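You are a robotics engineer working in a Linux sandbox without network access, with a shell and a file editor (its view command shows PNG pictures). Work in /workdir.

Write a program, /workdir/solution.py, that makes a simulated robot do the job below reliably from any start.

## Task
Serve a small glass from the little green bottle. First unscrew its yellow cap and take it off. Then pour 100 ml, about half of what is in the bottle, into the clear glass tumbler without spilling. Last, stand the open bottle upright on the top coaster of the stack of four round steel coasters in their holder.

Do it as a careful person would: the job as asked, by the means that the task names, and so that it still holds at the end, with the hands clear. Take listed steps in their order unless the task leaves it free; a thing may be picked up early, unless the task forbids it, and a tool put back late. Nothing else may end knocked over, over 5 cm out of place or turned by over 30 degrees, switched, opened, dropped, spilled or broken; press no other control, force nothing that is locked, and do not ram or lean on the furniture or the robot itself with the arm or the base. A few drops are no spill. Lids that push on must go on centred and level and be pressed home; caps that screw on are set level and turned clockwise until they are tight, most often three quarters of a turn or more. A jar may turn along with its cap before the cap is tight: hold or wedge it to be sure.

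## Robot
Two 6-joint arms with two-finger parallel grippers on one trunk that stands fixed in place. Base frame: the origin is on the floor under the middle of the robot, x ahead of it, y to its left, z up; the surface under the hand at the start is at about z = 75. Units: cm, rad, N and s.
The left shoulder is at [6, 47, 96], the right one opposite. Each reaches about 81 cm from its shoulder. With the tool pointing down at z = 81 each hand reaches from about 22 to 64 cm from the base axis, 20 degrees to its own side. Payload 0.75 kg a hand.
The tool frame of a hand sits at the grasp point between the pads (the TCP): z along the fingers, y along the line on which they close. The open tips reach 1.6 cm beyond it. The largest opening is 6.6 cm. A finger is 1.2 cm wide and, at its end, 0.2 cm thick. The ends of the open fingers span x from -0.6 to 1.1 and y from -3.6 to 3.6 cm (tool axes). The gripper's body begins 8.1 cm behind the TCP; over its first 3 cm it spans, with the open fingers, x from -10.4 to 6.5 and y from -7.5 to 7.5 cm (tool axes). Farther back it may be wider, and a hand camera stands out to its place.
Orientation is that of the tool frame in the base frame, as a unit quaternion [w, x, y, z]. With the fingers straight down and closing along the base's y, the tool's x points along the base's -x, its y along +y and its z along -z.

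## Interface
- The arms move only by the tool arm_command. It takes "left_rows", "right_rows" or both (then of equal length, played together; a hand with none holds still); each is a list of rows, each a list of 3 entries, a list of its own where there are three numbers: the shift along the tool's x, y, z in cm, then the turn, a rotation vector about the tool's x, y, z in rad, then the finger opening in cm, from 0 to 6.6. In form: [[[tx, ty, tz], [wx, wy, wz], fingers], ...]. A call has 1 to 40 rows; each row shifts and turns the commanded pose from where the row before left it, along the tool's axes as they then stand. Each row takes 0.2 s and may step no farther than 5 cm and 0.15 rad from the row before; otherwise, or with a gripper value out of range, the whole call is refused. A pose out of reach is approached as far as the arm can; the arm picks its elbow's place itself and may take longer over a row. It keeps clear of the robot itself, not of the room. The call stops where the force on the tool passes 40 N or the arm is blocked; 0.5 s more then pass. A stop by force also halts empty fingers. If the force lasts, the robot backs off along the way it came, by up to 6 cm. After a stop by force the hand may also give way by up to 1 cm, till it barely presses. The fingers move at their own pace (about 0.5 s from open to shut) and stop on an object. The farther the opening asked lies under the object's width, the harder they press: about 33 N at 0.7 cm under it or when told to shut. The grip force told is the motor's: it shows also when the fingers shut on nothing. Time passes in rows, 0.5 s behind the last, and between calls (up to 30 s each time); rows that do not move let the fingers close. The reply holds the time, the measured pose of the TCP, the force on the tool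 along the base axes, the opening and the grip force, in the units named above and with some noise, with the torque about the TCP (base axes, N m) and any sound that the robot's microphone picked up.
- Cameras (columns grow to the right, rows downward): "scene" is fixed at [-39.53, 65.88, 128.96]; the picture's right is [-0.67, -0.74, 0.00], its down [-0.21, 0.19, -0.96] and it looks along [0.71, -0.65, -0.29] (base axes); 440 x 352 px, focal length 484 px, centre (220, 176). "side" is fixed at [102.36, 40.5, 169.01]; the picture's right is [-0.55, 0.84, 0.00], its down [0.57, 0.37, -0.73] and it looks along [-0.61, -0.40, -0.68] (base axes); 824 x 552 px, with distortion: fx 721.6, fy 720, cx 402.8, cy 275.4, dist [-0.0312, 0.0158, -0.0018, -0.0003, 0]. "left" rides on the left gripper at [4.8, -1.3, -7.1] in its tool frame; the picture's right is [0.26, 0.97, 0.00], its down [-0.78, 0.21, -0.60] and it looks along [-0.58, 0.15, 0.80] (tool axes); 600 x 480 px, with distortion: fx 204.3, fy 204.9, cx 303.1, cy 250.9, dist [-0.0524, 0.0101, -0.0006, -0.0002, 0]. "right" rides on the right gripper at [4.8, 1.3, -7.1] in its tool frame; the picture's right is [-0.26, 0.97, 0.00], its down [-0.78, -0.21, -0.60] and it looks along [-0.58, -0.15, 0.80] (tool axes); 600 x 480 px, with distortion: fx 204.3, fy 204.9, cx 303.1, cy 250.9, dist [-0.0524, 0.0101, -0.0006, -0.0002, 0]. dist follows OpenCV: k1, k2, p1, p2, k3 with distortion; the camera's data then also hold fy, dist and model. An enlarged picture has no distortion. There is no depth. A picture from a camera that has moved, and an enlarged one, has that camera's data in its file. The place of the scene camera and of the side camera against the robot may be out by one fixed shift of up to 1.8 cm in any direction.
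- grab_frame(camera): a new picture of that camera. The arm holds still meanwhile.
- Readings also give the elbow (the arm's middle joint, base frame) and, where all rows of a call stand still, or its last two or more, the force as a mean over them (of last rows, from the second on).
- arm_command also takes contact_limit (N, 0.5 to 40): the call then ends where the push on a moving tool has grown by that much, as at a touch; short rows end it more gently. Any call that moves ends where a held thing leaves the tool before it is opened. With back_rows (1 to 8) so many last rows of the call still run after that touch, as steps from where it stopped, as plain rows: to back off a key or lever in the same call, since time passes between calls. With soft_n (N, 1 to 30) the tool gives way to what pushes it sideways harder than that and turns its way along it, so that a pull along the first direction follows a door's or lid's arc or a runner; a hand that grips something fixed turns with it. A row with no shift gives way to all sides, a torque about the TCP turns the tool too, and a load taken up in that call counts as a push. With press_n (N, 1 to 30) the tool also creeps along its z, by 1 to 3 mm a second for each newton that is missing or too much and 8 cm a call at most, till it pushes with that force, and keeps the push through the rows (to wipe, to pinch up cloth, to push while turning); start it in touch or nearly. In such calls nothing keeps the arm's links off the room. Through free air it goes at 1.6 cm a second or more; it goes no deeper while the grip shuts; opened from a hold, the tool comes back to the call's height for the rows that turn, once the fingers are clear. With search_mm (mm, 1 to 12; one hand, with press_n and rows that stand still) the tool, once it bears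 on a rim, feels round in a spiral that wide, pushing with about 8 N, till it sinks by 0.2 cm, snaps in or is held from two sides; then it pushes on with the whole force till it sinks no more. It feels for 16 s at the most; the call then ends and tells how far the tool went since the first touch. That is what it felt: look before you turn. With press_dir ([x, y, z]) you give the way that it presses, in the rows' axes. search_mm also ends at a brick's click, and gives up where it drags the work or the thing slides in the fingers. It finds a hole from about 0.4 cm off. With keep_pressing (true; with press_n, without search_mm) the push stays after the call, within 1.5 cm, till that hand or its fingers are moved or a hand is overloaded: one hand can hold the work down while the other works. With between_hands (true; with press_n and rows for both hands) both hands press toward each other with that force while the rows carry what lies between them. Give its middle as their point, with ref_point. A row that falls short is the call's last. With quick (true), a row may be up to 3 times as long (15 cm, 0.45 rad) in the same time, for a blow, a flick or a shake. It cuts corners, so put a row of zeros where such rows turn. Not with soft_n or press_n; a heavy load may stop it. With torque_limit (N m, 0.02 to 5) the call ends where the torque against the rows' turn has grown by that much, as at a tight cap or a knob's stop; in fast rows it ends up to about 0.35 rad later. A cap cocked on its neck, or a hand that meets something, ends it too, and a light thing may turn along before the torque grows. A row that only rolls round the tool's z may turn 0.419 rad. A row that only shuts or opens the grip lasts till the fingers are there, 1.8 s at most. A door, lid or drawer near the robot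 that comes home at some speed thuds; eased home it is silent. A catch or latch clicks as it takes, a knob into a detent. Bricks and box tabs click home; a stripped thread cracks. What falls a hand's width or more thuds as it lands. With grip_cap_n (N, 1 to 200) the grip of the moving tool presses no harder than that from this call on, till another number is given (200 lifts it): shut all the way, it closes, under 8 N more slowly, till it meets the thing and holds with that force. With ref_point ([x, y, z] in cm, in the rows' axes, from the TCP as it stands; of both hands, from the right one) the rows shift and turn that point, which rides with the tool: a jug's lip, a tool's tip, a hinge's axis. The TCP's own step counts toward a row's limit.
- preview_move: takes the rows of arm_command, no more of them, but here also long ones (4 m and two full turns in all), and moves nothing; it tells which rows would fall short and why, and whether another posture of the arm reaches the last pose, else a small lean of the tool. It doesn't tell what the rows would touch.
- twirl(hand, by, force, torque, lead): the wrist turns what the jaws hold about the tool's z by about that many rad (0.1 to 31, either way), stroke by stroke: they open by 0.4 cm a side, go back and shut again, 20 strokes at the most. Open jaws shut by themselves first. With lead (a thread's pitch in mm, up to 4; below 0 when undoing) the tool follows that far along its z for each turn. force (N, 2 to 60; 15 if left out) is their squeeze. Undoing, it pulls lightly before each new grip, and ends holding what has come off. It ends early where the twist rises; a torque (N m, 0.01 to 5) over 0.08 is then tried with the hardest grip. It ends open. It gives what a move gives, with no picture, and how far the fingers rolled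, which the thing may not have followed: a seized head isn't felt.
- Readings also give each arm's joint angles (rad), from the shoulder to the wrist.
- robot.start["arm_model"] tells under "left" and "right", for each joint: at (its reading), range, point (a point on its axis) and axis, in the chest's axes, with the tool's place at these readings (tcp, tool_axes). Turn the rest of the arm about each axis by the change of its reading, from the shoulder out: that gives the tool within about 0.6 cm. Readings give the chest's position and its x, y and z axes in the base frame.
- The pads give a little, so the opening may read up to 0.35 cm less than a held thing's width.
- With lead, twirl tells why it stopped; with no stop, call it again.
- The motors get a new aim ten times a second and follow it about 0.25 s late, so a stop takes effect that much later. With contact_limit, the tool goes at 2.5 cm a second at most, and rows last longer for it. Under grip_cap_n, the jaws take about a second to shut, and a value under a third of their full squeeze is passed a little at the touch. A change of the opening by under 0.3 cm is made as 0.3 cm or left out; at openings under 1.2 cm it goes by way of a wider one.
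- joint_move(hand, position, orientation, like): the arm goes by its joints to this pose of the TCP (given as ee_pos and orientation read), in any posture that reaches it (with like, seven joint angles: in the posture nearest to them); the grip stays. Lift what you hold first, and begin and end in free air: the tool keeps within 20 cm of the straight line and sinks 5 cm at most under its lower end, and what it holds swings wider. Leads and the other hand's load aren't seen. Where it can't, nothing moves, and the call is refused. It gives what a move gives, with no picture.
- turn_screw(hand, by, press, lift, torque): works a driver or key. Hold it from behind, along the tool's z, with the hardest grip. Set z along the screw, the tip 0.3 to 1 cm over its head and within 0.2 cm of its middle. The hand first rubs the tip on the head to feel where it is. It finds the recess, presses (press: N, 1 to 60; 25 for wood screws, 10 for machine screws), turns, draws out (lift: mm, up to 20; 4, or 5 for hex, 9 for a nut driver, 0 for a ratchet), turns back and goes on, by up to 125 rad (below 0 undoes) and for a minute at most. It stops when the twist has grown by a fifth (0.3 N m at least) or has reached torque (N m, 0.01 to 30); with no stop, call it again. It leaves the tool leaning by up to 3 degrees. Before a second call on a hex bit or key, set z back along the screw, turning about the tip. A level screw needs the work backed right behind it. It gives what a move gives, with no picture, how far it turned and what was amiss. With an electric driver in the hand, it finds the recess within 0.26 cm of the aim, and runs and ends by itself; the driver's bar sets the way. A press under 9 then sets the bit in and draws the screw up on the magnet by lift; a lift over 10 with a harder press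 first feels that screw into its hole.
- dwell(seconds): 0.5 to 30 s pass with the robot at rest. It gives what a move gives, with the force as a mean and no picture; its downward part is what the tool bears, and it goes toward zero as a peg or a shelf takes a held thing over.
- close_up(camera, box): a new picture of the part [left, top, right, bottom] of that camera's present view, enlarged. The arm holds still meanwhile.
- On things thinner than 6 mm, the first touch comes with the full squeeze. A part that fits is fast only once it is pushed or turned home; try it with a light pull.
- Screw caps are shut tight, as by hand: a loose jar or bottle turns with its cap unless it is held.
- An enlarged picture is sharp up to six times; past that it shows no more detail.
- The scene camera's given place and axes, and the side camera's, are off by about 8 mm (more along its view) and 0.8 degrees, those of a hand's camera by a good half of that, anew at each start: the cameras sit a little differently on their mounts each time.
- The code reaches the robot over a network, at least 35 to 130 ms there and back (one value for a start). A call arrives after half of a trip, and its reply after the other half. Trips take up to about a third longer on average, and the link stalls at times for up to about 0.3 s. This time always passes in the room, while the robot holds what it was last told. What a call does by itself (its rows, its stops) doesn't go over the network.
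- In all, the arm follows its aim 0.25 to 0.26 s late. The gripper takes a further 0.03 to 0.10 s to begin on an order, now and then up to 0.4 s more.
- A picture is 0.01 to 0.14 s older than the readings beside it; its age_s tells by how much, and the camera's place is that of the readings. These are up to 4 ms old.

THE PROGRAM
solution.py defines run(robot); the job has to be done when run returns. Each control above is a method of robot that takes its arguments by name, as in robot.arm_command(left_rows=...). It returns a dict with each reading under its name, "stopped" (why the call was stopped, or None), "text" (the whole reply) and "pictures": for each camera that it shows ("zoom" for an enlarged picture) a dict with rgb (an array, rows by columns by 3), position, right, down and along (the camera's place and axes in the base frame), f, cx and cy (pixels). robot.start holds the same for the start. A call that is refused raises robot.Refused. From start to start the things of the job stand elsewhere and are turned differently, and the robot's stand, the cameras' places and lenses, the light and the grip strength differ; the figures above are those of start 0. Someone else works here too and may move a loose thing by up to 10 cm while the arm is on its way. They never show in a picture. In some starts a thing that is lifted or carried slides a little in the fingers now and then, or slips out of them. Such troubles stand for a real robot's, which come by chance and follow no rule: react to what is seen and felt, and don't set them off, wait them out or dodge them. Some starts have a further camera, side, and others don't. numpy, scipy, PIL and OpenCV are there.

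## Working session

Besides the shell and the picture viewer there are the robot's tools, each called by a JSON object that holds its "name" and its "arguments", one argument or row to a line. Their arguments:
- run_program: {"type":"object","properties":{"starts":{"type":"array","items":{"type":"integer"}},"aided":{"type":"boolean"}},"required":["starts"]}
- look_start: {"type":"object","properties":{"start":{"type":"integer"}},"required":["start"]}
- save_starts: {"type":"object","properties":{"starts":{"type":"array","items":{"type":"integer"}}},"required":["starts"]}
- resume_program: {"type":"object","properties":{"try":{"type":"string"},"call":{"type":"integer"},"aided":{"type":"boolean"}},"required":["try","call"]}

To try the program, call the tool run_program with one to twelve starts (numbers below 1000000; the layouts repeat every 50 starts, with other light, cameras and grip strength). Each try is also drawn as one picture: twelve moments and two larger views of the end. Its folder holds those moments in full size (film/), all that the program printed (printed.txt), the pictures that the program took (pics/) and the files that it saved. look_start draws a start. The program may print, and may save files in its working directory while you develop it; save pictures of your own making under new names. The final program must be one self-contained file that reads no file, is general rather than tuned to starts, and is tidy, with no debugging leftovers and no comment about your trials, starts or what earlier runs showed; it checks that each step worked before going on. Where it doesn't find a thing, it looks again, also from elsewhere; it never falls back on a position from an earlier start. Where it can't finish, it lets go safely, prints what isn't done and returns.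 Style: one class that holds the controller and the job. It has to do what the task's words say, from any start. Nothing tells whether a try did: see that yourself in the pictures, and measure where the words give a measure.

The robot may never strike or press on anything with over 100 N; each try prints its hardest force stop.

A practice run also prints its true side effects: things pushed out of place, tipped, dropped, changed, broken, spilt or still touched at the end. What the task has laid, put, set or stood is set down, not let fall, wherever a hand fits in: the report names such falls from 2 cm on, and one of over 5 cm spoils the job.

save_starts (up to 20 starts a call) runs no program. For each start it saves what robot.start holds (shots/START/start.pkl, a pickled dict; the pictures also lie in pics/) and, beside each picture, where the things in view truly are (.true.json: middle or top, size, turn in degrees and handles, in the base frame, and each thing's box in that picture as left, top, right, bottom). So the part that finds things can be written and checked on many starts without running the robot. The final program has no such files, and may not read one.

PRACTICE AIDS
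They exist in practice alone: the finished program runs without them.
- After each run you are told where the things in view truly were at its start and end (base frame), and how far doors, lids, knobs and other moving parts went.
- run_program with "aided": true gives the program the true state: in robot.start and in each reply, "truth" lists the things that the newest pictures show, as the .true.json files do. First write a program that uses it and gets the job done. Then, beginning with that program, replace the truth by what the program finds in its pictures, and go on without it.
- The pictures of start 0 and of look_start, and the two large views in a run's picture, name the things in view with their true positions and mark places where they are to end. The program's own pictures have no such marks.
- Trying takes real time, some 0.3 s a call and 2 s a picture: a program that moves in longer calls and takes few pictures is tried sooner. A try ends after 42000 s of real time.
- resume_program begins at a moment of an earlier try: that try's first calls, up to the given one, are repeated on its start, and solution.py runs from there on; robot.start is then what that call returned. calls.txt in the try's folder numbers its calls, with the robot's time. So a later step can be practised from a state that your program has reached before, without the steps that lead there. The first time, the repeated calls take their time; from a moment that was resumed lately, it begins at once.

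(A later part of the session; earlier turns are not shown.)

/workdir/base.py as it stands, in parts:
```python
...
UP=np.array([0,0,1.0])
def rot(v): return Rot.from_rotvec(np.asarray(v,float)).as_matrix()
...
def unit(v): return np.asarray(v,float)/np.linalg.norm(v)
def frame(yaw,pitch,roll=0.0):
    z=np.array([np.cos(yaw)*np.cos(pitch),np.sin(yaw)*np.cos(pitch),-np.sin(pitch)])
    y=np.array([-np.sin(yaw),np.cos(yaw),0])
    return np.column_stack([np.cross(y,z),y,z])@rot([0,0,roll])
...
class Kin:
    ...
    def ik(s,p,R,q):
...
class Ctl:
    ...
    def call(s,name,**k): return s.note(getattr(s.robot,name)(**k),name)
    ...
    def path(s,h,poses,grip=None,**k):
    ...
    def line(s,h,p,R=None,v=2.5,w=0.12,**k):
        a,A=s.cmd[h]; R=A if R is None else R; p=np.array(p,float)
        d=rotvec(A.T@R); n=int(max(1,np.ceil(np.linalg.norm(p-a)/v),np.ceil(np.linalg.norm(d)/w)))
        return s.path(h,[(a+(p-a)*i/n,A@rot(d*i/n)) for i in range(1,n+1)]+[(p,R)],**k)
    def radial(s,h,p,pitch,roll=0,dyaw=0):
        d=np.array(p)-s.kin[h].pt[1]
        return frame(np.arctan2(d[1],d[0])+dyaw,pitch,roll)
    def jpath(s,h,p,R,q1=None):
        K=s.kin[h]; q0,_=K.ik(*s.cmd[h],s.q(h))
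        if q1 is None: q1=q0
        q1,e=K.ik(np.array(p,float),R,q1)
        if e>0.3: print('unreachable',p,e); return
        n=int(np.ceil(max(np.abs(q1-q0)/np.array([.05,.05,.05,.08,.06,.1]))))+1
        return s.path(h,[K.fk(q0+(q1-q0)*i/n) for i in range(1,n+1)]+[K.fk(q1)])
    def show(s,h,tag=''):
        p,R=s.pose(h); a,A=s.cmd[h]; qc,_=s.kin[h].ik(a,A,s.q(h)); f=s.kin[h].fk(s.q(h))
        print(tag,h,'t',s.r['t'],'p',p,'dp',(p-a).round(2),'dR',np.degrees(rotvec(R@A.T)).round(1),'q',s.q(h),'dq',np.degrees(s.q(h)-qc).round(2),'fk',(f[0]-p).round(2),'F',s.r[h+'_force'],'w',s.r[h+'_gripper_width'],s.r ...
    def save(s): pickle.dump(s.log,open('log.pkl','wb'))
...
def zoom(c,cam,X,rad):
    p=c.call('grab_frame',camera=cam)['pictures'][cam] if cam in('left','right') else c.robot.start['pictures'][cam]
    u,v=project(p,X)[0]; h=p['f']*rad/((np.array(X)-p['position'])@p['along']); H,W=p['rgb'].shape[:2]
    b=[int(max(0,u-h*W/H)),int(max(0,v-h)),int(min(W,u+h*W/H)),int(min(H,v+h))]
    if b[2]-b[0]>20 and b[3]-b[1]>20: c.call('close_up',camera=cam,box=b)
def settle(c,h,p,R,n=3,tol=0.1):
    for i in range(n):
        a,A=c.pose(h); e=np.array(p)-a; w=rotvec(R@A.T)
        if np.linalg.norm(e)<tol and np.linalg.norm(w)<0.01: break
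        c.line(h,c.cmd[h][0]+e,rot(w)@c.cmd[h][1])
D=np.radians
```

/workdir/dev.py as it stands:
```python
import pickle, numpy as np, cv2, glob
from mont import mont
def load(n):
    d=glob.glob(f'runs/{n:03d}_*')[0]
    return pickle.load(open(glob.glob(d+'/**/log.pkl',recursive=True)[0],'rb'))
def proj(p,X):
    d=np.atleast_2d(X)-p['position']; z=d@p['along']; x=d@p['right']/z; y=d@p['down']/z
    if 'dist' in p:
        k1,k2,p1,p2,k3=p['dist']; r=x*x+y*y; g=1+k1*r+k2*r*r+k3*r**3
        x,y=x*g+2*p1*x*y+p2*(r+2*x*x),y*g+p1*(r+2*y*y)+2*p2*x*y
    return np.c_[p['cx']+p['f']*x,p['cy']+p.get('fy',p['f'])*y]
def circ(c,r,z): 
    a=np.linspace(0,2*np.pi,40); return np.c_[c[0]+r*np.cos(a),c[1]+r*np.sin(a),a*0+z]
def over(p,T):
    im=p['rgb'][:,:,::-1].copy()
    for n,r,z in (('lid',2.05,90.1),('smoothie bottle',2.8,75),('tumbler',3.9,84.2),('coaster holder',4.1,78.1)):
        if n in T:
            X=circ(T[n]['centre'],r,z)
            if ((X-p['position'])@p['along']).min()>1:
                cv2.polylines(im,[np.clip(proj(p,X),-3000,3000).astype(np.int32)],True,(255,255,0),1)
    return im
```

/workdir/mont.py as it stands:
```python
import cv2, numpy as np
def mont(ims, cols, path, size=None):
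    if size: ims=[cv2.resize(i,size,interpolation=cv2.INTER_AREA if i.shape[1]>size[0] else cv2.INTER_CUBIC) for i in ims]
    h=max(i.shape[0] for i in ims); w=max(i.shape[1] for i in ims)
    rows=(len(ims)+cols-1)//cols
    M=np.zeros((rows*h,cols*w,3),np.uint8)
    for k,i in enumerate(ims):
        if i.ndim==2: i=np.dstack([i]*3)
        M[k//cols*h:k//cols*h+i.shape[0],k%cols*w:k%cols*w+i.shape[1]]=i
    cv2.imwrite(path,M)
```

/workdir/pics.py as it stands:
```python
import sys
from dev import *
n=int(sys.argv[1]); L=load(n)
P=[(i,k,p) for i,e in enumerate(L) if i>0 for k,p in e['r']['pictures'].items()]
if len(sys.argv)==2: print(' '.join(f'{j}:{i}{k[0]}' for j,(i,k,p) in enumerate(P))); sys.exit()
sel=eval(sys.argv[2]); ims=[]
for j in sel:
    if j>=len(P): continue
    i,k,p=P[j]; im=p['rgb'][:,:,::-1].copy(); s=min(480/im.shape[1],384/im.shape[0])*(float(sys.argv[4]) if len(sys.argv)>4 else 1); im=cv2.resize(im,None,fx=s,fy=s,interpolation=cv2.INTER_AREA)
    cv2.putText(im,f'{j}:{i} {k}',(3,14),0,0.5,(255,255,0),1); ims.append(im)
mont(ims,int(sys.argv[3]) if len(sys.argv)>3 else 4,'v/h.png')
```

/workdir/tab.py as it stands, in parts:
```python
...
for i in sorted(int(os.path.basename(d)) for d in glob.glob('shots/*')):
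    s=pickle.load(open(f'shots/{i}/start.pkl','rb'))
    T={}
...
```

{"name": "resume_program", "arguments": {
  "try": "007_start1",
  "call": 37,
  "aided": true
}}

```text
start 1: the program crashed; ended at 64 s after 9 calls; force stops 0; side effects: smoothie bottle is still touched; smoothie bottle/cap is still touched; picture: runs/008_start1/film.png
truly, at the start (base frame, cm): smoothie bottle middle [38.5, 0.8, 82.4], turned 38.0 degrees; tumbler middle [59.4, -6.1, 79.6], turned 12.0 degrees; steel coaster middle [46.0, 19.0, 77.7], turned -90.0 degrees; lid middle [38.5, 0.8, 89.4], turned 38.0 degrees; steel coaster middle [46.0, 19.0, 77.0], turned -90.0 degrees; steel coaster middle [46.0, 19.0, 76.3], turned -90.0 degrees; steel coaster middle [46.0, 19.0, 75.6], turned -90.0 degrees; coaster holder middle [46.0, 19.0, 76.8], turned -90.0 degrees; paper tissue middle [27.3, 42.5, 87.3], its own corners [[26.3, 44.9, 81.0], [28.1, 39.9, 81.0], [28.4, 39.6, 93.5], [26.4, 45.6, 93.5]], 5% lying open; marble paperweight middle [58.3, 21.0, 78.6], turned -80.0 degrees; tissue box middle [27.2, 42.5, 81.4], turned -70.0 degrees
truly, at the end (base frame, cm): smoothie bottle middle [33.1, -0.9, 82.5], turned 35.0 degrees; tumbler middle [59.4, -6.1, 79.6], turned 12.0 degrees; steel coaster middle [46.0, 19.0, 77.7], turned -90.0 degrees; lid middle [33.3, -1.3, 91.0], turned -28.0 degrees; steel coaster middle [46.0, 19.0, 77.0], turned -90.0 degrees; steel coaster middle [46.0, 19.0, 76.3], turned -90.0 degrees; steel coaster middle [46.0, 19.0, 75.6], turned -90.0 degrees; coaster holder middle [46.0, 19.0, 76.8], turned -90.0 degrees; marble paperweight middle [58.3, 21.0, 78.6], turned -80.0 degrees; near keyboard ctrl key middle [71.1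, 0.3, 76.9], slid to -0.0 (shut 0.0, open 0.4); near keyboard accent key middle [70.7, 7.9, 77.1], slid to -0.0 (shut 0.0, open 0.4); near keyboard caps key middle [71.5, 4.2, 77.0], slid to -0.0 (shut 0.0, open 0.4); near keyboard tab key middle [71.2, 6.0, 77.0], slid to -0.0 (shut 0.0, open 0.4); near keyboard shift key middle [72.0, 2.3, 76.9], slid to -0.0 (shut 0.0, open 0.4); near keyboard escape key middle [70.7, 10.4, 77.2], slid to -0.0 (shut 0.0, open 0.4); near keyboard fn key middle [73.4, 0.4, 76.9], slid to -0.0 (shut 0.0, open 0.4)
truly, parts that move: near keyboard escape key slides from 0 (shut) to 4 (open) mm: -0 at the start, -0 to -0 on the way, -0 at the end; near keyboard accent key slides from 0 (shut) to 4 (open) mm: -0 at the start, -0 to -0 on the way, -0 at the end; near keyboard tab key slides from 0 (shut) to 4 (open) mm: -0 at the start, -0 to -0 on the way, -0 at the end; near keyboard caps key slides from 0 (shut) to 4 (open) mm: -0 at the start, -0 to -0 on the way, -0 at the end; near keyboard ctrl key slides from 0 (shut) to 4 (open) mm: -0 at the start, -0 to -0 on the way, -0 at the end; near keyboard shift key slides from 0 (shut) to 4 (open) mm: -0 at the start, -0 to -0 on the way, -0 at the end; near keyboard one key slides from 0 (shut) to 4 (open) mm: -0 at the start, -0 to -0 on the way, -0 at the end; near keyboard fn key slides from 0 (shut) to 4 (open) mm: -0 at the start, -0 to -0 on the way, -0 at the end
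['stopped', 'text', 't', 'left_ee_pos', 'left_orientation', 'left_force', 'left_moment', 'left_gripper_width', 'left_grip_force', 'left_joint angles', 'left_elbow', 'right_ee_pos', 'right_orientation', 'right_force', 'right_moment', 'right_gripper_width', 'right_grip_force', 'right_joint angles', 'right_elbow', "right joints allow a turn about the tool's z of", 'chest position', 'chest axes', 'truth', 'pictures', 'arm_model']
back t 52.6 [32.93, -0.92, 89.85] 2.592 6.59 [2.4, 3.6, 1.9] [-0.11, 0.18, -0.01] L [33.13, -1.14, 82.81] lid [33.2, -0.8, 89.6] 33.0 1 b [33.2, -0.9, 82.6] 33.0 1 []
shut t 54.7 [32.96, -0.95, 89.83] 2.604 3.88 [-0.7, -1.9, 0.1] [0.11, -0.02, -0.02] L [33.02, -1.19, 82.79] lid [33.0, -0.8, 89.6] 33.0 2 b [33.1, -1.0, 82.6] 33.0 2 []
turn t 56.7 [33.18, -1.03, 89.86] 1.306 3.88 [-1.6, -5.4, -3.0] [0.14, -0.44, -0.08] L [32.7, -1.37, 82.71] lid [32.7, -1.3, 89.6] 107.0 2 b [32.7, -1.1, 82.5] 35.0 2 []
turn t 58.7 [33.07, -0.99, 89.9] 0.016 3.86 [-7.0, -12.4, -4.5] [0.47, -0.39, -0.11] L [32.46, -1.49, 82.71] lid [32.8, -1.9, 89.7] -179.0 5 b [32.6, -1.3, 82.6] 34.0 5 []
turn t 60.7 [33.05, -0.87, 89.97] -1.283 3.86 [3.1, 4.9, 0.6] [0.25, -0.56, -0.13] L [32.74, -1.37, 82.73] lid [33.5, -1.7, 89.8] -104.0 7 b [32.9, -1.2, 82.6] 35.0 7 []
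turn t 62.7 [32.86, -0.97, 90.01] -2.592 3.86 [1.4, 2.0, 3.6] [-0.12, 0.08, -0.06] L [33.02, -1.17, 82.68] lid [33.4, -1.2, 89.9] -28.0 4 b [33.1, -0.9, 82.5] 35.0 3 []
pull t 63.9 [32.76, -1.1, 91.14] -2.599 3.86 [-7.1, -12.0, -6.6] [0.24, -0.19, -0.02] L [32.99, -1.18, 82.69] lid [33.3, -1.3, 91.0] -28.0 5 b [33.1, -0.9, 82.5] 35.0 3 []
Traceback (most recent call last):
  File "solution.py", line 119, in run
    c.call('grab_frame',camera='left'); zoom(c,'side',p,8)
                                        ~~~~^^^^^^^^^^^^^^
  File "solution.py", line 93, in zoom
    p=c.call('grab_frame',camera=cam)['pictures'][cam] if cam in('left','right') else c.robot.start['pictures'][cam]
                                                                                      ~~~~~~~~~~~~~~~~~~~~~~~~~^^^^^
KeyError: 'side'
```

```bash
cd /workdir; tail -3 runs/008_start1/calls.txt; python3 - <<'E'
from dev import *
ims=[]
for i,cam,z in ((1,'side',75),(3,'side',75),(3,'side',83.3)):
    p=pickle.load(open(f'shots/{i}/start.pkl','rb'))['pictures'][cam]
    s=6; xs=95-np.arange(600)/s; ys=55-np.arange(600)/s
    X=np.stack(np.broadcast_arrays(xs[:,None],ys[None,:],z),-1).reshape(-1,3)
    uv=proj(p,X).reshape(600,600,2).astype(np.float32)
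    im=cv2.remap(p['rgb'][:,:,::-1].copy(),uv[...,0],uv[...,1],cv2.INTER_LINEAR)
    im=(255*(im/255)**0.7).astype(np.uint8)
    for x in range(0,100,10): cv2.line(im,(0,(95-x)*s),(600,(95-x)*s),(255,255,0),1); cv2.putText(im,str(x),(2,(95-x)*s-2),0,0.4,(255,255,255))
    for y in range(-40,60,10): cv2.line(im,((55-y)*s,0),((55-y)*s,600),(255,255,0),1); cv2.putText(im,str(y),((55-y)*s+2,10),0,0.4,(255,255,255))
    ims.append(im)
mont(ims,3,'v/h.png')
E
```

```text
44 62.7 s arm_command
45 63.9 s arm_command
46 64.0 s grab_frame
```

View /workdir/v/h.png

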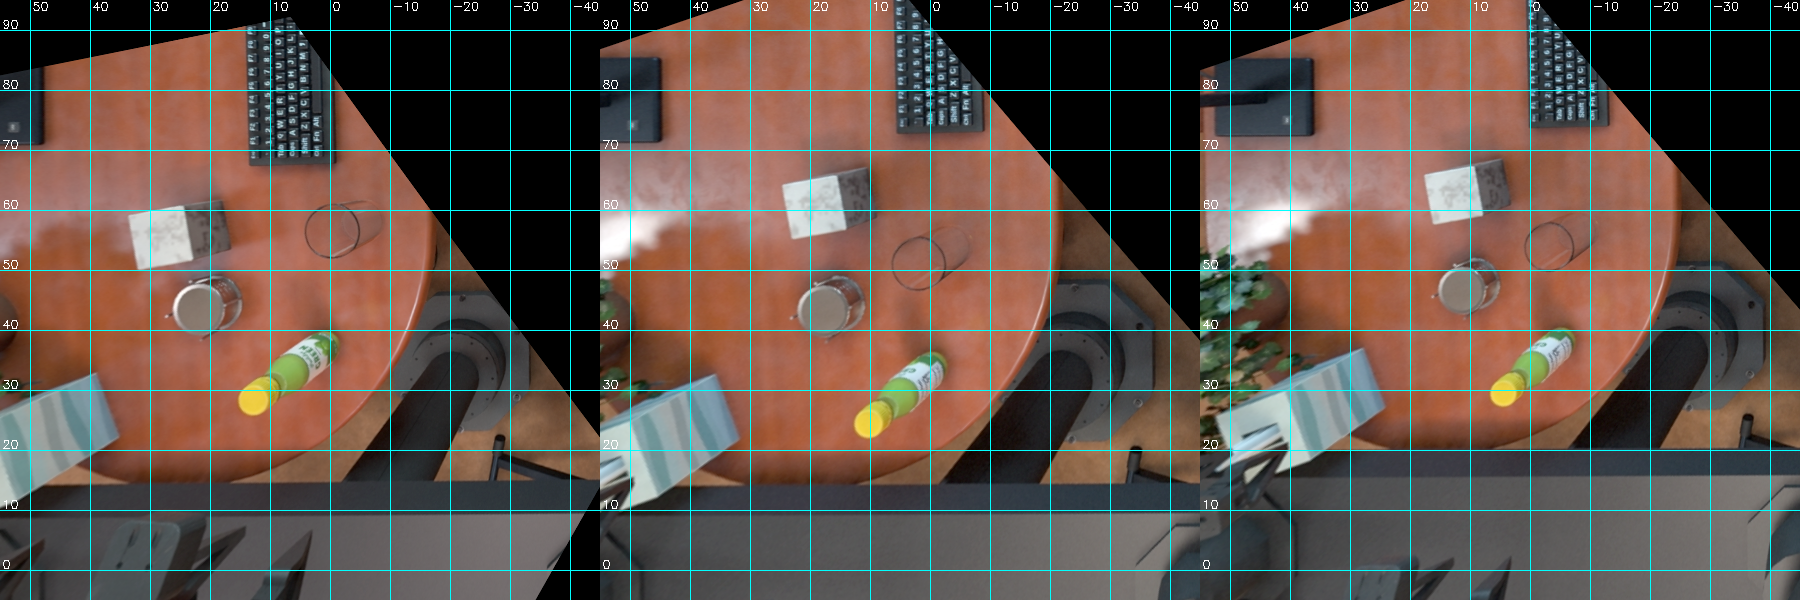

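```bash
cd /workdir
python3 - <<'E'
s=open('base.py').read()
s=s.replace("if cam in('left','right') else c.robot.start['pictures'][cam]","if cam not in c.robot.start['pictures'] or cam in('left','right') else c.robot.start['pictures'][cam]")
open('base.py','w').write(s)
E
cat > exp.py <<'E'
def run(robot):
    c=Ctl(robot); T=c.truth; c.grip['left']=4.0; c.grip['right']=2.8
    try:
        G=np.array([59.4,-6.1,84.2]); B=np.array([33.1,-0.9,75.0])
        pl,Rl=c.pose('left'); base=Rl.T@(B-pl); ax=Rl.T@UP
        p,R=c.cmd['right']; c.line('right',p+UP*4,v=2)
        h=unit([Rl[0,2],Rl[1,2],0])
        c.line('left',pl+UP*3,v=1); c.line('left',pl+UP*3-12*h,v=2); c.show('left')
        R=frame(D(60),D(90)); c.line('right',c.cmd['right'][0],R)
        c.line('right',B+[0,0,4.5],v=2); c.show('right')
        for k in range(7):
            c.line('right',c.cmd['right'][0]-UP*0.6,v=0.6); print(c.r['right_ee_pos'],c.r['right_force'],T['lid']['centre'],T['lid']['foot_top_z'],T['lid']['tilt'])
            if T['lid']['foot_top_z'][0]<75.1: break
        c.line('right',c.cmd['right'][0],grip=6.0); c.line('right',B+[0,0,20]); print(T['lid'])
        cam=G+[22*np.cos(D(283)),22*np.sin(D(283)),5]
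        R=frame(D(75),D(28)); p=cam-R@[4.8,1.3,-7.1]
        q,e=c.kin['right'].ik(p,R,[0.4,0.6,1.3,1.2,0.9,-1.0]); print(q,e)
        c.line('right',[40,-20,102]); c.jpath('right',p,R,q); c.show('right')
        c.call('grab_frame',camera='right'); zoom(c,'right',G-[0,0,2],10)
        def pose(phi):
            p=G.copy()
            for i in range(4):
                R=c.radial('left',p,D(15),phi); b=R@ax; d=unit([b[0],b[1],0]) if abs(phi)>0.3 else -R[:,1]*np.sign(phi+1e-9)*1
                th=np.arccos(b[2]); dn=d*np.cos(th)-UP*np.sin(th)
                lip=G-1.3*d+UP*np.interp(np.degrees(th),[0,40,60,75,90],[10,6,3.6,2.6,2.2])
                p=lip-R@base-14.8*b-1.6*dn
            return p,R,np.degrees(th)
        p,R,th=pose(D(-25)); print(p,th,R@ax)
        c.line('left',c.cmd['left'][0]+UP*7)
        R0=c.radial('left',p,D(15)); c.line('left',p+UP*2,R0,v=1.5); c.show('left'); c.call('grab_frame',camera='left')
        c.path('left',[(p+UP*2,R0@rot([0,0,D(-a)])) for a in range(1,26,3)]); 
        settle(c,'left',p,R,2); c.show('left'); c.call('grab_frame',camera='left'); zoom(c,'right',G,12); print(T['smoothie bottle'])
        off=c.cmd['left'][0]-p; a0=25
        for a in (35,45,50,55,60,64,68,72,75,78):
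            c.path('left',[(lambda x:(x[0]+off,x[1]))(pose(D(-t))) for t in np.linspace(a0,a,int(a-a0)+1)[1:]]); a0=a
            c.call('dwell',seconds=1.5); p,R,th=pose(D(-a))
            print(a,round(th,1),(c.pose('left')[0]-p).round(2),T['smoothie bottle'],T.get('tumbler'),[l for l in c.r['text'].split('\n') if not l.startswith(('left','right','chest','t:'))])
            c.call('close_up',camera='right',box=[230,0,480,200]); c.call('grab_frame',camera='left')
        zoom(c,'side',G,12);zoom(c,'scene',G,12); zoom(c,'right',G-[0,0,5],7)
    finally: c.save()
E
cat base.py exp.py > solution.py; python3 -c "
exec(open('base.py').read())
print(frame(D(-45),D(15),D(-60))@np.array([-0.966,0,-0.26]))"
```

```text
[0.502 0.681 0.534]
```

{"name": "resume_program", "arguments": {
  "try": "008_start1",
  "call": 45,
  "aided": true
}}

```text
start 1: the program ran to its end; ended at 145 s after 74 calls; force stops 0; side effects: smoothie bottle tipped; smoothie bottle is still touched; picture: runs/009_start1/film.png
truly, at the start (base frame, cm): smoothie bottle middle [38.5, 0.8, 82.4], turned 38.0 degrees; tumbler middle [59.4, -6.1, 79.6], turned 12.0 degrees; steel coaster middle [46.0, 19.0, 77.7], turned -90.0 degrees; lid middle [38.5, 0.8, 89.4], turned 38.0 degrees; steel coaster middle [46.0, 19.0, 77.0], turned -90.0 degrees; steel coaster middle [46.0, 19.0, 76.3], turned -90.0 degrees; steel coaster middle [46.0, 19.0, 75.6], turned -90.0 degrees; coaster holder middle [46.0, 19.0, 76.8], turned -90.0 degrees; paper tissue middle [27.3, 42.5, 87.3], its own corners [[26.3, 44.9, 81.0], [28.1, 39.9, 81.0], [28.4, 39.6, 93.5], [26.4, 45.6, 93.5]], 5% lying open; marble paperweight middle [58.3, 21.0, 78.6], turned -80.0 degrees; tissue box middle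 [27.2, 42.5, 81.4], turned -70.0 degrees
truly, at the end (base frame, cm): smoothie bottle middle [54.0, -12.3, 84.9], turned 102.0 degrees; tumbler middle [60.1, -6.4, 79.6], turned 24.0 degrees; steel coaster middle [46.0, 19.0, 77.7], turned -90.0 degrees; near keyboard ctrl key middle [71.1, 0.3, 76.9], slid to -0.0 (shut 0.0, open 0.4); near keyboard shift key middle [72.0, 2.3, 76.9], slid to -0.0 (shut 0.0, open 0.4); near keyboard fn key middle [73.4, 0.4, 76.9], slid to -0.0 (shut 0.0, open 0.4); near keyboard caps key middle [71.5, 4.2, 77.0], slid to -0.0 (shut 0.0, open 0.4); lid middle [33.2, -1.1, 75.7], turned -176.0 degrees; near keyboard alt key middle [75.8, 0.4, 76.9], slid to -0.0 (shut 0.0, open 0.4); near keyboard tab key middle [71.2, 6.0, 77.0], slid to -0.0 (shut 0.0, open 0.4); near keyboard z key middle [75.1, 2.3, 76.9], slid to -0.0 (shut 0.0, open 0.4); near keyboard a key middle [74.1, 4.2, 77.0], slid to -0.0 (shut 0.0, open 0.4); near keyboard accent key middle [70.7, 7.9, 77.1], slid to -0.0 (shut 0.0, open 0.4); near keyboard x key middle [77.0, 2.3, 76.9], slid to -0.0 (shut 0.0, open 0.4); near keyboard q key middle [73.6, 6.1, 77.0], slid to -0.0 (shut 0.0, open 0.4); near keyboard c key middle [78.9, 2.4, 76.9], slid to -0.0 (shut 0.0, open 0.4)
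truly, parts that move: near keyboard ctrl key slides from 0 (shut) to 4 (open) mm: -0 at the start, -0 to -0 on the way, -0 at the end; near keyboard accent key slides from 0 (shut) to 4 (open) mm: -0 at the start, -0 to -0 on the way, -0 at the end; near keyboard caps key slides from 0 (shut) to 4 (open) mm: -0 at the start, -0 to -0 on the way, -0 at the end; near keyboard tab key slides from 0 (shut) to 4 (open) mm: -0 at the start, -0 to -0 on the way, -0 at the end; near keyboard shift key slides from 0 (shut) to 4 (open) mm: -0 at the start, -0 to -0 on the way, -0 at the end; near keyboard escape key slides from 0 (shut) to 4 (open) mm: -0 at the start, -0 to -0 on the way, -0 at the end; near keyboard fn key slides from 0 (shut) to 4 (open) mm: -0 at the start, -0 to -0 on the way, -0 at the end; near keyboard alt key slides from 0 (shut) to 4 (open) mm: -0 at the start, -0 to -0 on the way, -0 at the end
 {'name': 'tumbler', 'centre': [60.1, -6.4, 79.6], 'size': [8.0, 7.8, 9.2], 'yaw': 24.0, 'tilt': 0, 'foot_top_z': [75.0, 84.2]} []
50 48.1 [ 0.12  0.25 -1.1 ] {'name': 'smoothie bottle', 'centre': [54.3, -11.2, 84.4], 'size': [5.6, 5.6, 14.8], 'yaw': 66.0, 'tilt': 48, 'foot_top_z': [76.9, 91.9]} {'name': 'tumbler', 'centre': [60.1, -6.4, 79.6], 'size': [8.0, 7.8, 9.2], 'yaw': 24.0, 'tilt': 0, 'foot_top_z': [75.0, 84.2]} []
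55 52.9 [ 0.14  0.28 -1.21] {'name': 'smoothie bottle', 'centre': [54.2, -11.4, 84.2], 'size': [5.6, 5.6, 14.8], 'yaw': 70.0, 'tilt': 53, 'foot_top_z': [77.0, 91.5]} {'name': 'tumbler', 'centre': [60.1, -6.4, 79.6], 'size': [8.0, 7.8, 9.2], 'yaw': 24.0, 'tilt': 0, 'foot_top_z': [75.0, 84.2]} []
60 57.7 [ 0.07  0.24 -1.23] {'name': 'smoothie bottle', 'centre': [54.0, -11.6, 84.2], 'size': [5.6, 5.6, 14.8], 'yaw': 74.0, 'tilt': 58, 'foot_top_z': [77.3, 91.1]} {'name': 'tumbler', 'centre': [60.1, -6.4, 79.6], 'size': [8.0, 7.8, 9.2], 'yaw': 24.0, 'tilt': 0, 'foot_top_z': [75.0, 84.2]} []
64 61.5 [ 0.13  0.28 -1.18] {'name': 'smoothie bottle', 'centre': [54.1, -11.8, 84.3], 'size': [5.6, 5.6, 14.8], 'yaw': 79.0, 'tilt': 62, 'foot_top_z': [77.8, 90.9]} {'name': 'tumbler', 'centre': [60.1, -6.4, 79.6], 'size': [8.0, 7.8, 9.2], 'yaw': 24.0, 'tilt': 0, 'foot_top_z': [75.0, 84.2]} []
68 65.3 [-0.01  0.26 -1.41] {'name': 'smoothie bottle', 'centre': [53.9, -11.9, 84.3], 'size': [5.6, 5.6, 14.8], 'yaw': 84.0, 'tilt': 65, 'foot_top_z': [78.0, 90.6]} {'name': 'tumbler', 'centre': [60.1, -6.4, 79.6], 'size': [8.0, 7.8, 9.2], 'yaw': 24.0, 'tilt': 0, 'foot_top_z': [75.0, 84.2]} []
72 69.1 [-0.17  0.2  -1.53] {'name': 'smoothie bottle', 'centre': [53.8, -12.1, 84.4], 'size': [5.6, 5.6, 14.8], 'yaw': 90.0, 'tilt': 69, 'foot_top_z': [78.5, 90.4]} {'name': 'tumbler', 'centre': [60.1, -6.4, 79.6], 'size': [8.0, 7.8, 9.2], 'yaw': 24.0, 'tilt': 0, 'foot_top_z': [75.0, 84.2]} []
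75 72.0 [-0.17  0.18 -1.52] {'name': 'smoothie bottle', 'centre': [53.9, -12.2, 84.6], 'size': [5.6, 5.6, 14.8], 'yaw': 96.0, 'tilt': 72, 'foot_top_z': [78.9, 90.3]} {'name': 'tumbler', 'centre': [60.1, -6.4, 79.6], 'size': [8.0, 7.8, 9.2], 'yaw': 24.0, 'tilt': 0, 'foot_top_z': [75.0, 84.2]} []
78 74.8 [-0.08  0.19 -1.37] {'name': 'smoothie bottle', 'centre': [54.0, -12.3, 84.9], 'size': [5.6, 5.6, 14.8], 'yaw': 102.0, 'tilt': 75, 'foot_top_z': [79.5, 90.3]} {'name': 'tumbler', 'centre': [60.1, -6.4, 79.6], 'size': [8.0, 7.8, 9.2], 'yaw': 24.0, 'tilt': 0, 'foot_top_z': [75.0, 84.2]} []
```

```bash
cd /workdir; head -16 runs/009_start1/printed.txt | cut -c1-250; python3 pics.py 9
```

```text
 left t 68.5 p [27.12  9.25 84.66] dp [-0.04 -0.05 -1.04] dR [ 0.7  0.4 -0.2] q [ 1.058  0.485  2.496 -0.009 -1.133  0.002] dq [ 0.03  1.96 -0.53 -0.24 -0.75  0.07] fk [-0.04 -0.02  0.03] F [4.9, -9.6, -19.8] w 5.03 33.0
 right t 76.1 p [33.4  -0.3  81.16] dp [0.3  0.6  1.66] dR [ 1.6 -0.8  0.2] q [ 1.04   0.806  1.154  0.002  1.152 -0.012] dq [ 0.04 -1.4  -0.68  0.12  0.34 -0.2 ] fk [-0.04 -0.01 -0.02] F [2.9, 6.3, 5.2] w 3.86 33.0
[33.42, -0.29, 80.53] [2.8, 5.2, 5.6] [33.2, -1.2, 80.0] [79.1, 80.9] 4
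[33.42, -0.28, 80.04] [3.2, 5.3, 5.1] [33.2, -1.2, 79.5] [78.6, 80.4] 4
[33.44, -0.29, 79.39] [3.2, 4.3, 4.6] [33.2, -1.2, 78.8] [77.9, 79.8] 4
[33.41, -0.3, 78.61] [-0.1, -0.5, 4.6] [33.2, -1.2, 78.1] [77.2, 79.0] 4
[33.43, -0.28, 78.1] [0.0, -0.2, 5.0] [33.2, -1.2, 77.6] [76.6, 78.5] 4
[33.4, -0.28, 77.46] [-0.5, -0.7, 4.7] [33.2, -1.2, 76.9] [76.0, 77.8] 4
[33.4, -0.29, 76.83] [-1.7, -2.5, 5.3] [33.2, -1.2, 76.3] [75.4, 77.2] 4
{'name': 'lid', 'centre': [33.2, -1.1, 75.7], 'size': [4.1, 4.1, 1.5], 'yaw': -176.0, 'tilt': 0, 'foot_top_z': [75.0, 76.5]}
[ 0.178  1.041  0.75   1.13   1.082 -1.568] 5.417702368481709e-05
 right t 93.4 p [ 67.66 -19.26  90.81] dp [-0.15  0.38  0.71] dR [1.3 0.2 0.5] q [ 0.182  1.04   0.742  1.15   1.096 -1.562] dq [ 0.2  -0.04 -0.45  1.16  0.81  0.35] fk [-0.05  0.09 -0.05] F [-31.4, -6.2, 2.5] w 5.96 0.0
[ 55.36  -10.341  86.05 ] 24.089030432664728 [0.292 0.285 0.913]
 left t 100.7 p [ 54.79 -10.5   88.26] dp [-0.57 -0.16  0.21] dR [-0.4  0.3 -0.3] q [ 0.867  1.04   0.965 -0.012 -0.175  0.021] dq [ 0.39 -0.89  1.4  -0.72 -0.7   1.28] fk [-0.02 -0.02  0.07] F [-21.5, 25.0, 2.4] w 4.98 32.2
 left t 105.2 p [ 55.43 -10.65  87.25] dp [-0.1  -0.57  2.57] dR [-1.2 -1.8 -0.4] q [ 0.864  1.087  0.92   0.03  -0.194  0.401] dq [ 0.45 -1.9   0.06  1.74 -0.25 -2.25] fk [-0.04  0.   -0.02] F [-18.5, 19.5, 11.9] w 4.98 31.8
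{'name': 'smoothie bottle', 'centre': [55.3, -10.2, 87.0], 'size': [5.6, 5.6, 14.8], 'yaw': 54.0, 'tilt': 24, 'foot_top_z': [78.8, 95.1]}
0:17r 1:18r 2:19z 3:22l 4:26l 5:27r 6:28z 7:31z 8:32l 9:35z 10:36l 11:39z 12:40l 13:43z 14:44l 15:47z 16:48l 17:51z 18:52l 19:55z 20:56l 21:59z 22:60l 23:63z 24:64l 25:67z 26:68l 27:69s 28:70z 29:71s 30:72z 31:73r 32:74z
```

```bash
cd /workdir; sed -n 17,20p runs/009_start1/printed.txt | cut -c1-330; python3 pics.py 9 "[1,3,6,9,13,17,21,25,26,28,30,32]"
```

```text
35 33.7 [ 0.59 -0.06  1.81] {'name': 'smoothie bottle', 'centre': [55.3, -10.6, 87.4], 'size': [5.6, 5.6, 14.8], 'yaw': 56.0, 'tilt': 33, 'foot_top_z': [79.5, 95.4]} {'name': 'tumbler', 'centre': [60.0, -6.8, 79.7], 'size': [8.0, 7.8, 9.2], 'yaw': 23.0, 'tilt': 3, 'foot_top_z': [74.9, 84.6]} []
45 43.3 [-0.03  0.07 -0.98] {'name': 'smoothie bottle', 'centre': [54.3, -11.1, 84.6], 'size': [5.6, 5.6, 14.8], 'yaw': 63.0, 'tilt': 44, 'foot_top_z': [76.8, 92.3]} {'name': 'tumbler', 'centre': [60.1, -6.4, 79.6], 'size': [8.0, 7.8, 9.2], 'yaw': 24.0, 'tilt': 0, 'foot_top_z': [75.0, 84.2]} []
50 48.1 [ 0.12  0.25 -1.1 ] {'name': 'smoothie bottle', 'centre': [54.3, -11.2, 84.4], 'size': [5.6, 5.6, 14.8], 'yaw': 66.0, 'tilt': 48, 'foot_top_z': [76.9, 91.9]} {'name': 'tumbler', 'centre': [60.1, -6.4, 79.6], 'size': [8.0, 7.8, 9.2], 'yaw': 24.0, 'tilt': 0, 'foot_top_z': [75.0, 84.2]} []
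55 52.9 [ 0.14  0.28 -1.21] {'name': 'smoothie bottle', 'centre': [54.2, -11.4, 84.2], 'size': [5.6, 5.6, 14.8], 'yaw': 70.0, 'tilt': 53, 'foot_top_z': [77.0, 91.5]} {'name': 'tumbler', 'centre': [60.1, -6.4, 79.6], 'size': [8.0, 7.8, 9.2], 'yaw': 24.0, 'tilt': 0, 'foot_top_z': [75.0, 84.2]} []
```

View /workdir/v/h.png

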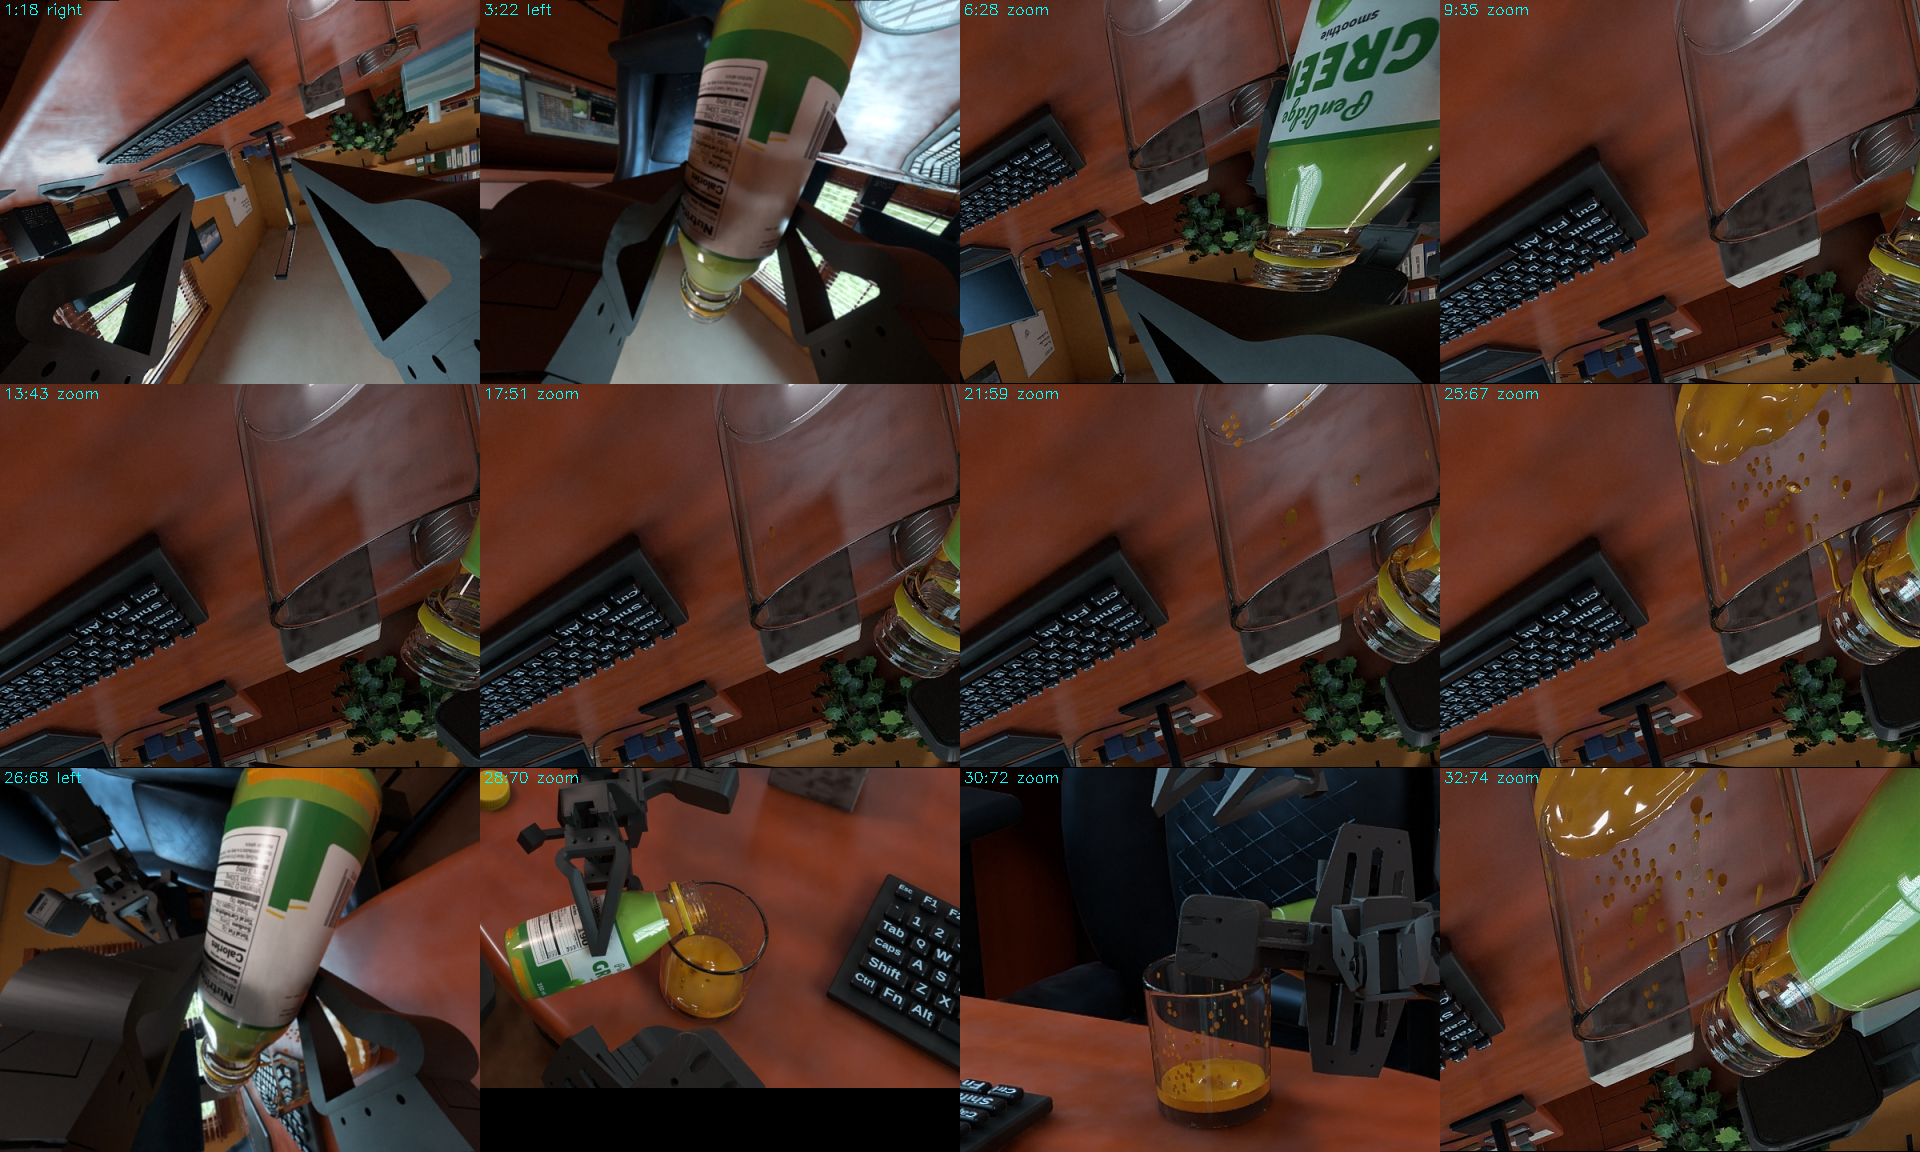

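```bash
cd /workdir
python3 pics.py 9 "[28,30,32]" 3 1.35; ls -la --time-style=full-iso runs/009_start1/pics | awk '{print $7,$9}' | grep png | head -40 | tr '\n' ' '; ls runs/009_start1/film
```

```text
00:00:00.000000000 078_right.png 00:00:00.000000000 079_right.png 00:00:00.000000000 080_zoom.png 00:00:00.000000000 084_left.png 00:00:00.000000000 088_left.png 00:00:00.000000000 089_right.png 00:00:00.000000000 090_zoom.png 00:00:00.000000000 094_zoom.png 00:00:00.000000000 095_left.png 00:00:00.000000000 099_zoom.png 00:00:00.000000000 100_left.png 00:00:00.000000000 103_zoom.png 00:00:00.000000000 104_left.png 00:00:00.000000000 108_zoom.png 00:00:00.000000000 109_left.png 00:00:00.000000000 112_zoom.png 00:00:00.000000000 113_left.png 00:00:00.000000000 117_zoom.png 00:00:00.000000000 118_left.png 00:00:00.000000000 121_zoom.png 00:00:00.000000000 122_left.png 00:00:00.000000000 126_zoom.png 00:00:00.000000000 127_left.png 00:00:00.000000000 130_zoom.png 00:00:00.000000000 131_left.png 00:00:00.000000000 134_zoom.png 00:00:00.000000000 135_left.png 00:00:00.000000000 136_side.png 00:00:00.000000000 137_zoom.png 00:00:00.000000000 139_scene.png 00:00:00.000000000 140_zoom.png 00:00:00.000000000 141_right.png 00:00:00.000000000 142_zoom.png 00_49s.png
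01_55s.png
02_66s.png
03_74s.png
04_84s.png
05_93s.png
06_108s.png
07_115s.png
08_130s.png
09_138s.png
10_145s.png
11_145s.png
```

View /workdir/v/h.png

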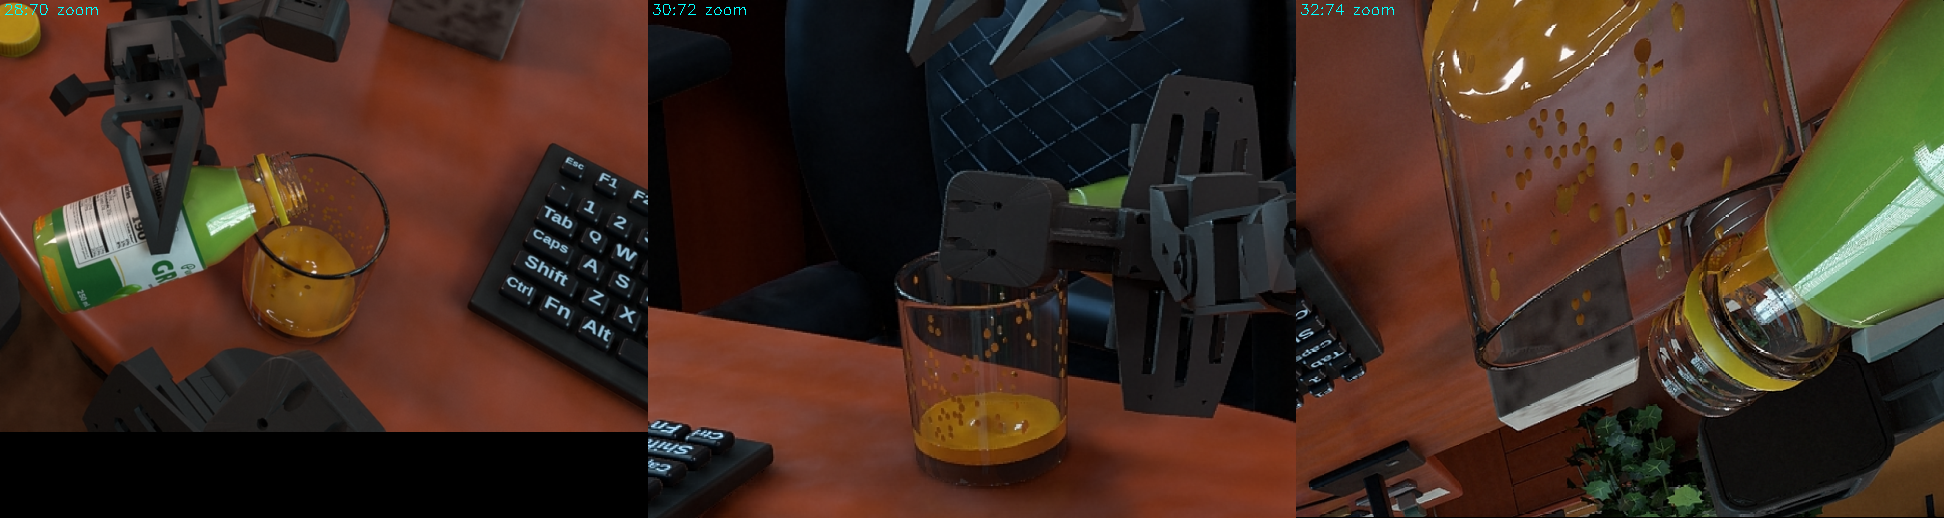

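View /workdir/runs/009_start1/film.png

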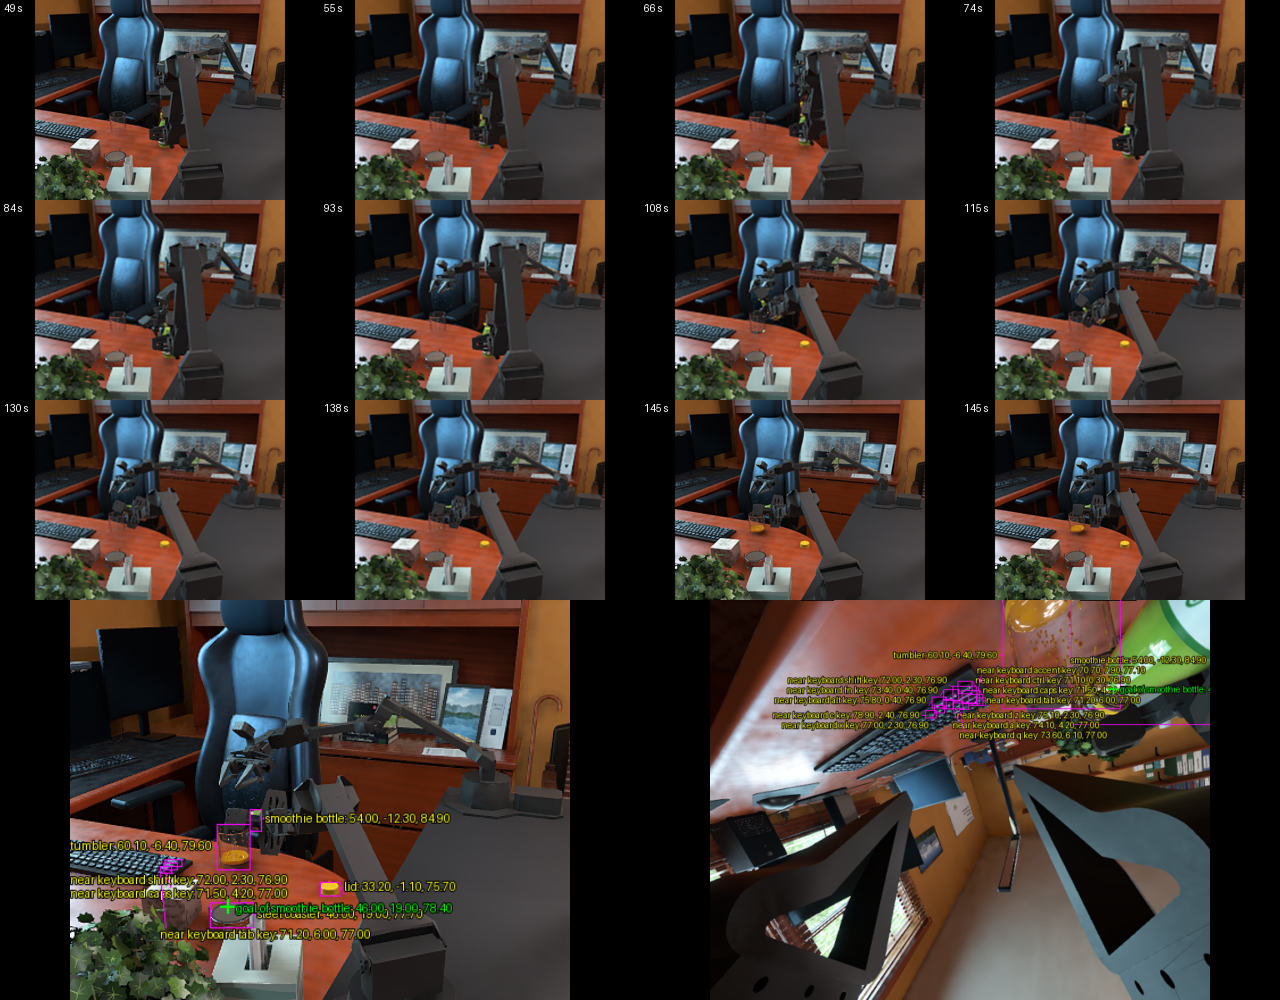

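```bash
cd /workdir
python3 - <<'E'
from dev import *
import json
def pic(path):
    p=json.load(open(path+'.json')); p={k:(np.array(v) if isinstance(v,list) else v) for k,v in p.items()}; p['rgb']=cv2.imread(path+'.png')[:,:,::-1]; return p
ims=[]
for path,c in (('runs/004_start4/pics/001_zoom',[35.6,-3.4,75]),('runs/004_start4/pics/002_zoom',[46.5,4.4,75]),('runs/009_start1/pics/140_zoom',[60.1,-6.4,75])):
    p=pic(path); c=np.array(c,float); d=c-p['position']; print(np.degrees(np.arctan2(-d[2]-5,np.hypot(*d[:2]))),np.linalg.norm(d)); s=np.array([d[1],-d[0],0]); s/=np.linalg.norm(s)
    k=50; us=(np.arange(650)-325)/k; zs=17-np.arange(1000)/k
    X=c+us[None,:,None]*s+zs[:,None,None]*np.array([0,0,1.])
    uv=proj(p,X.reshape(-1,3)).reshape(1000,650,2).astype(np.float32)
    im=cv2.remap(p['rgb'][:,:,::-1].copy(),uv[...,0],uv[...,1],cv2.INTER_CUBIC); im=(255*(im/255)**0.75).astype(np.uint8)
    for z in range(-2,17): cv2.line(im,(0,(17-z)*k),(25,(17-z)*k),(255,255,0),1); cv2.putText(im,str(z),(26,(17-z)*k+4),0,0.4,(255,255,255))
    ims.append(im)
mont(ims,3,'v/h.png')
E
```

```text
20.537062680368702 85.11812321709168
23.26719664068795 76.03435342001666
23.160361373863598 138.3998533236217
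```

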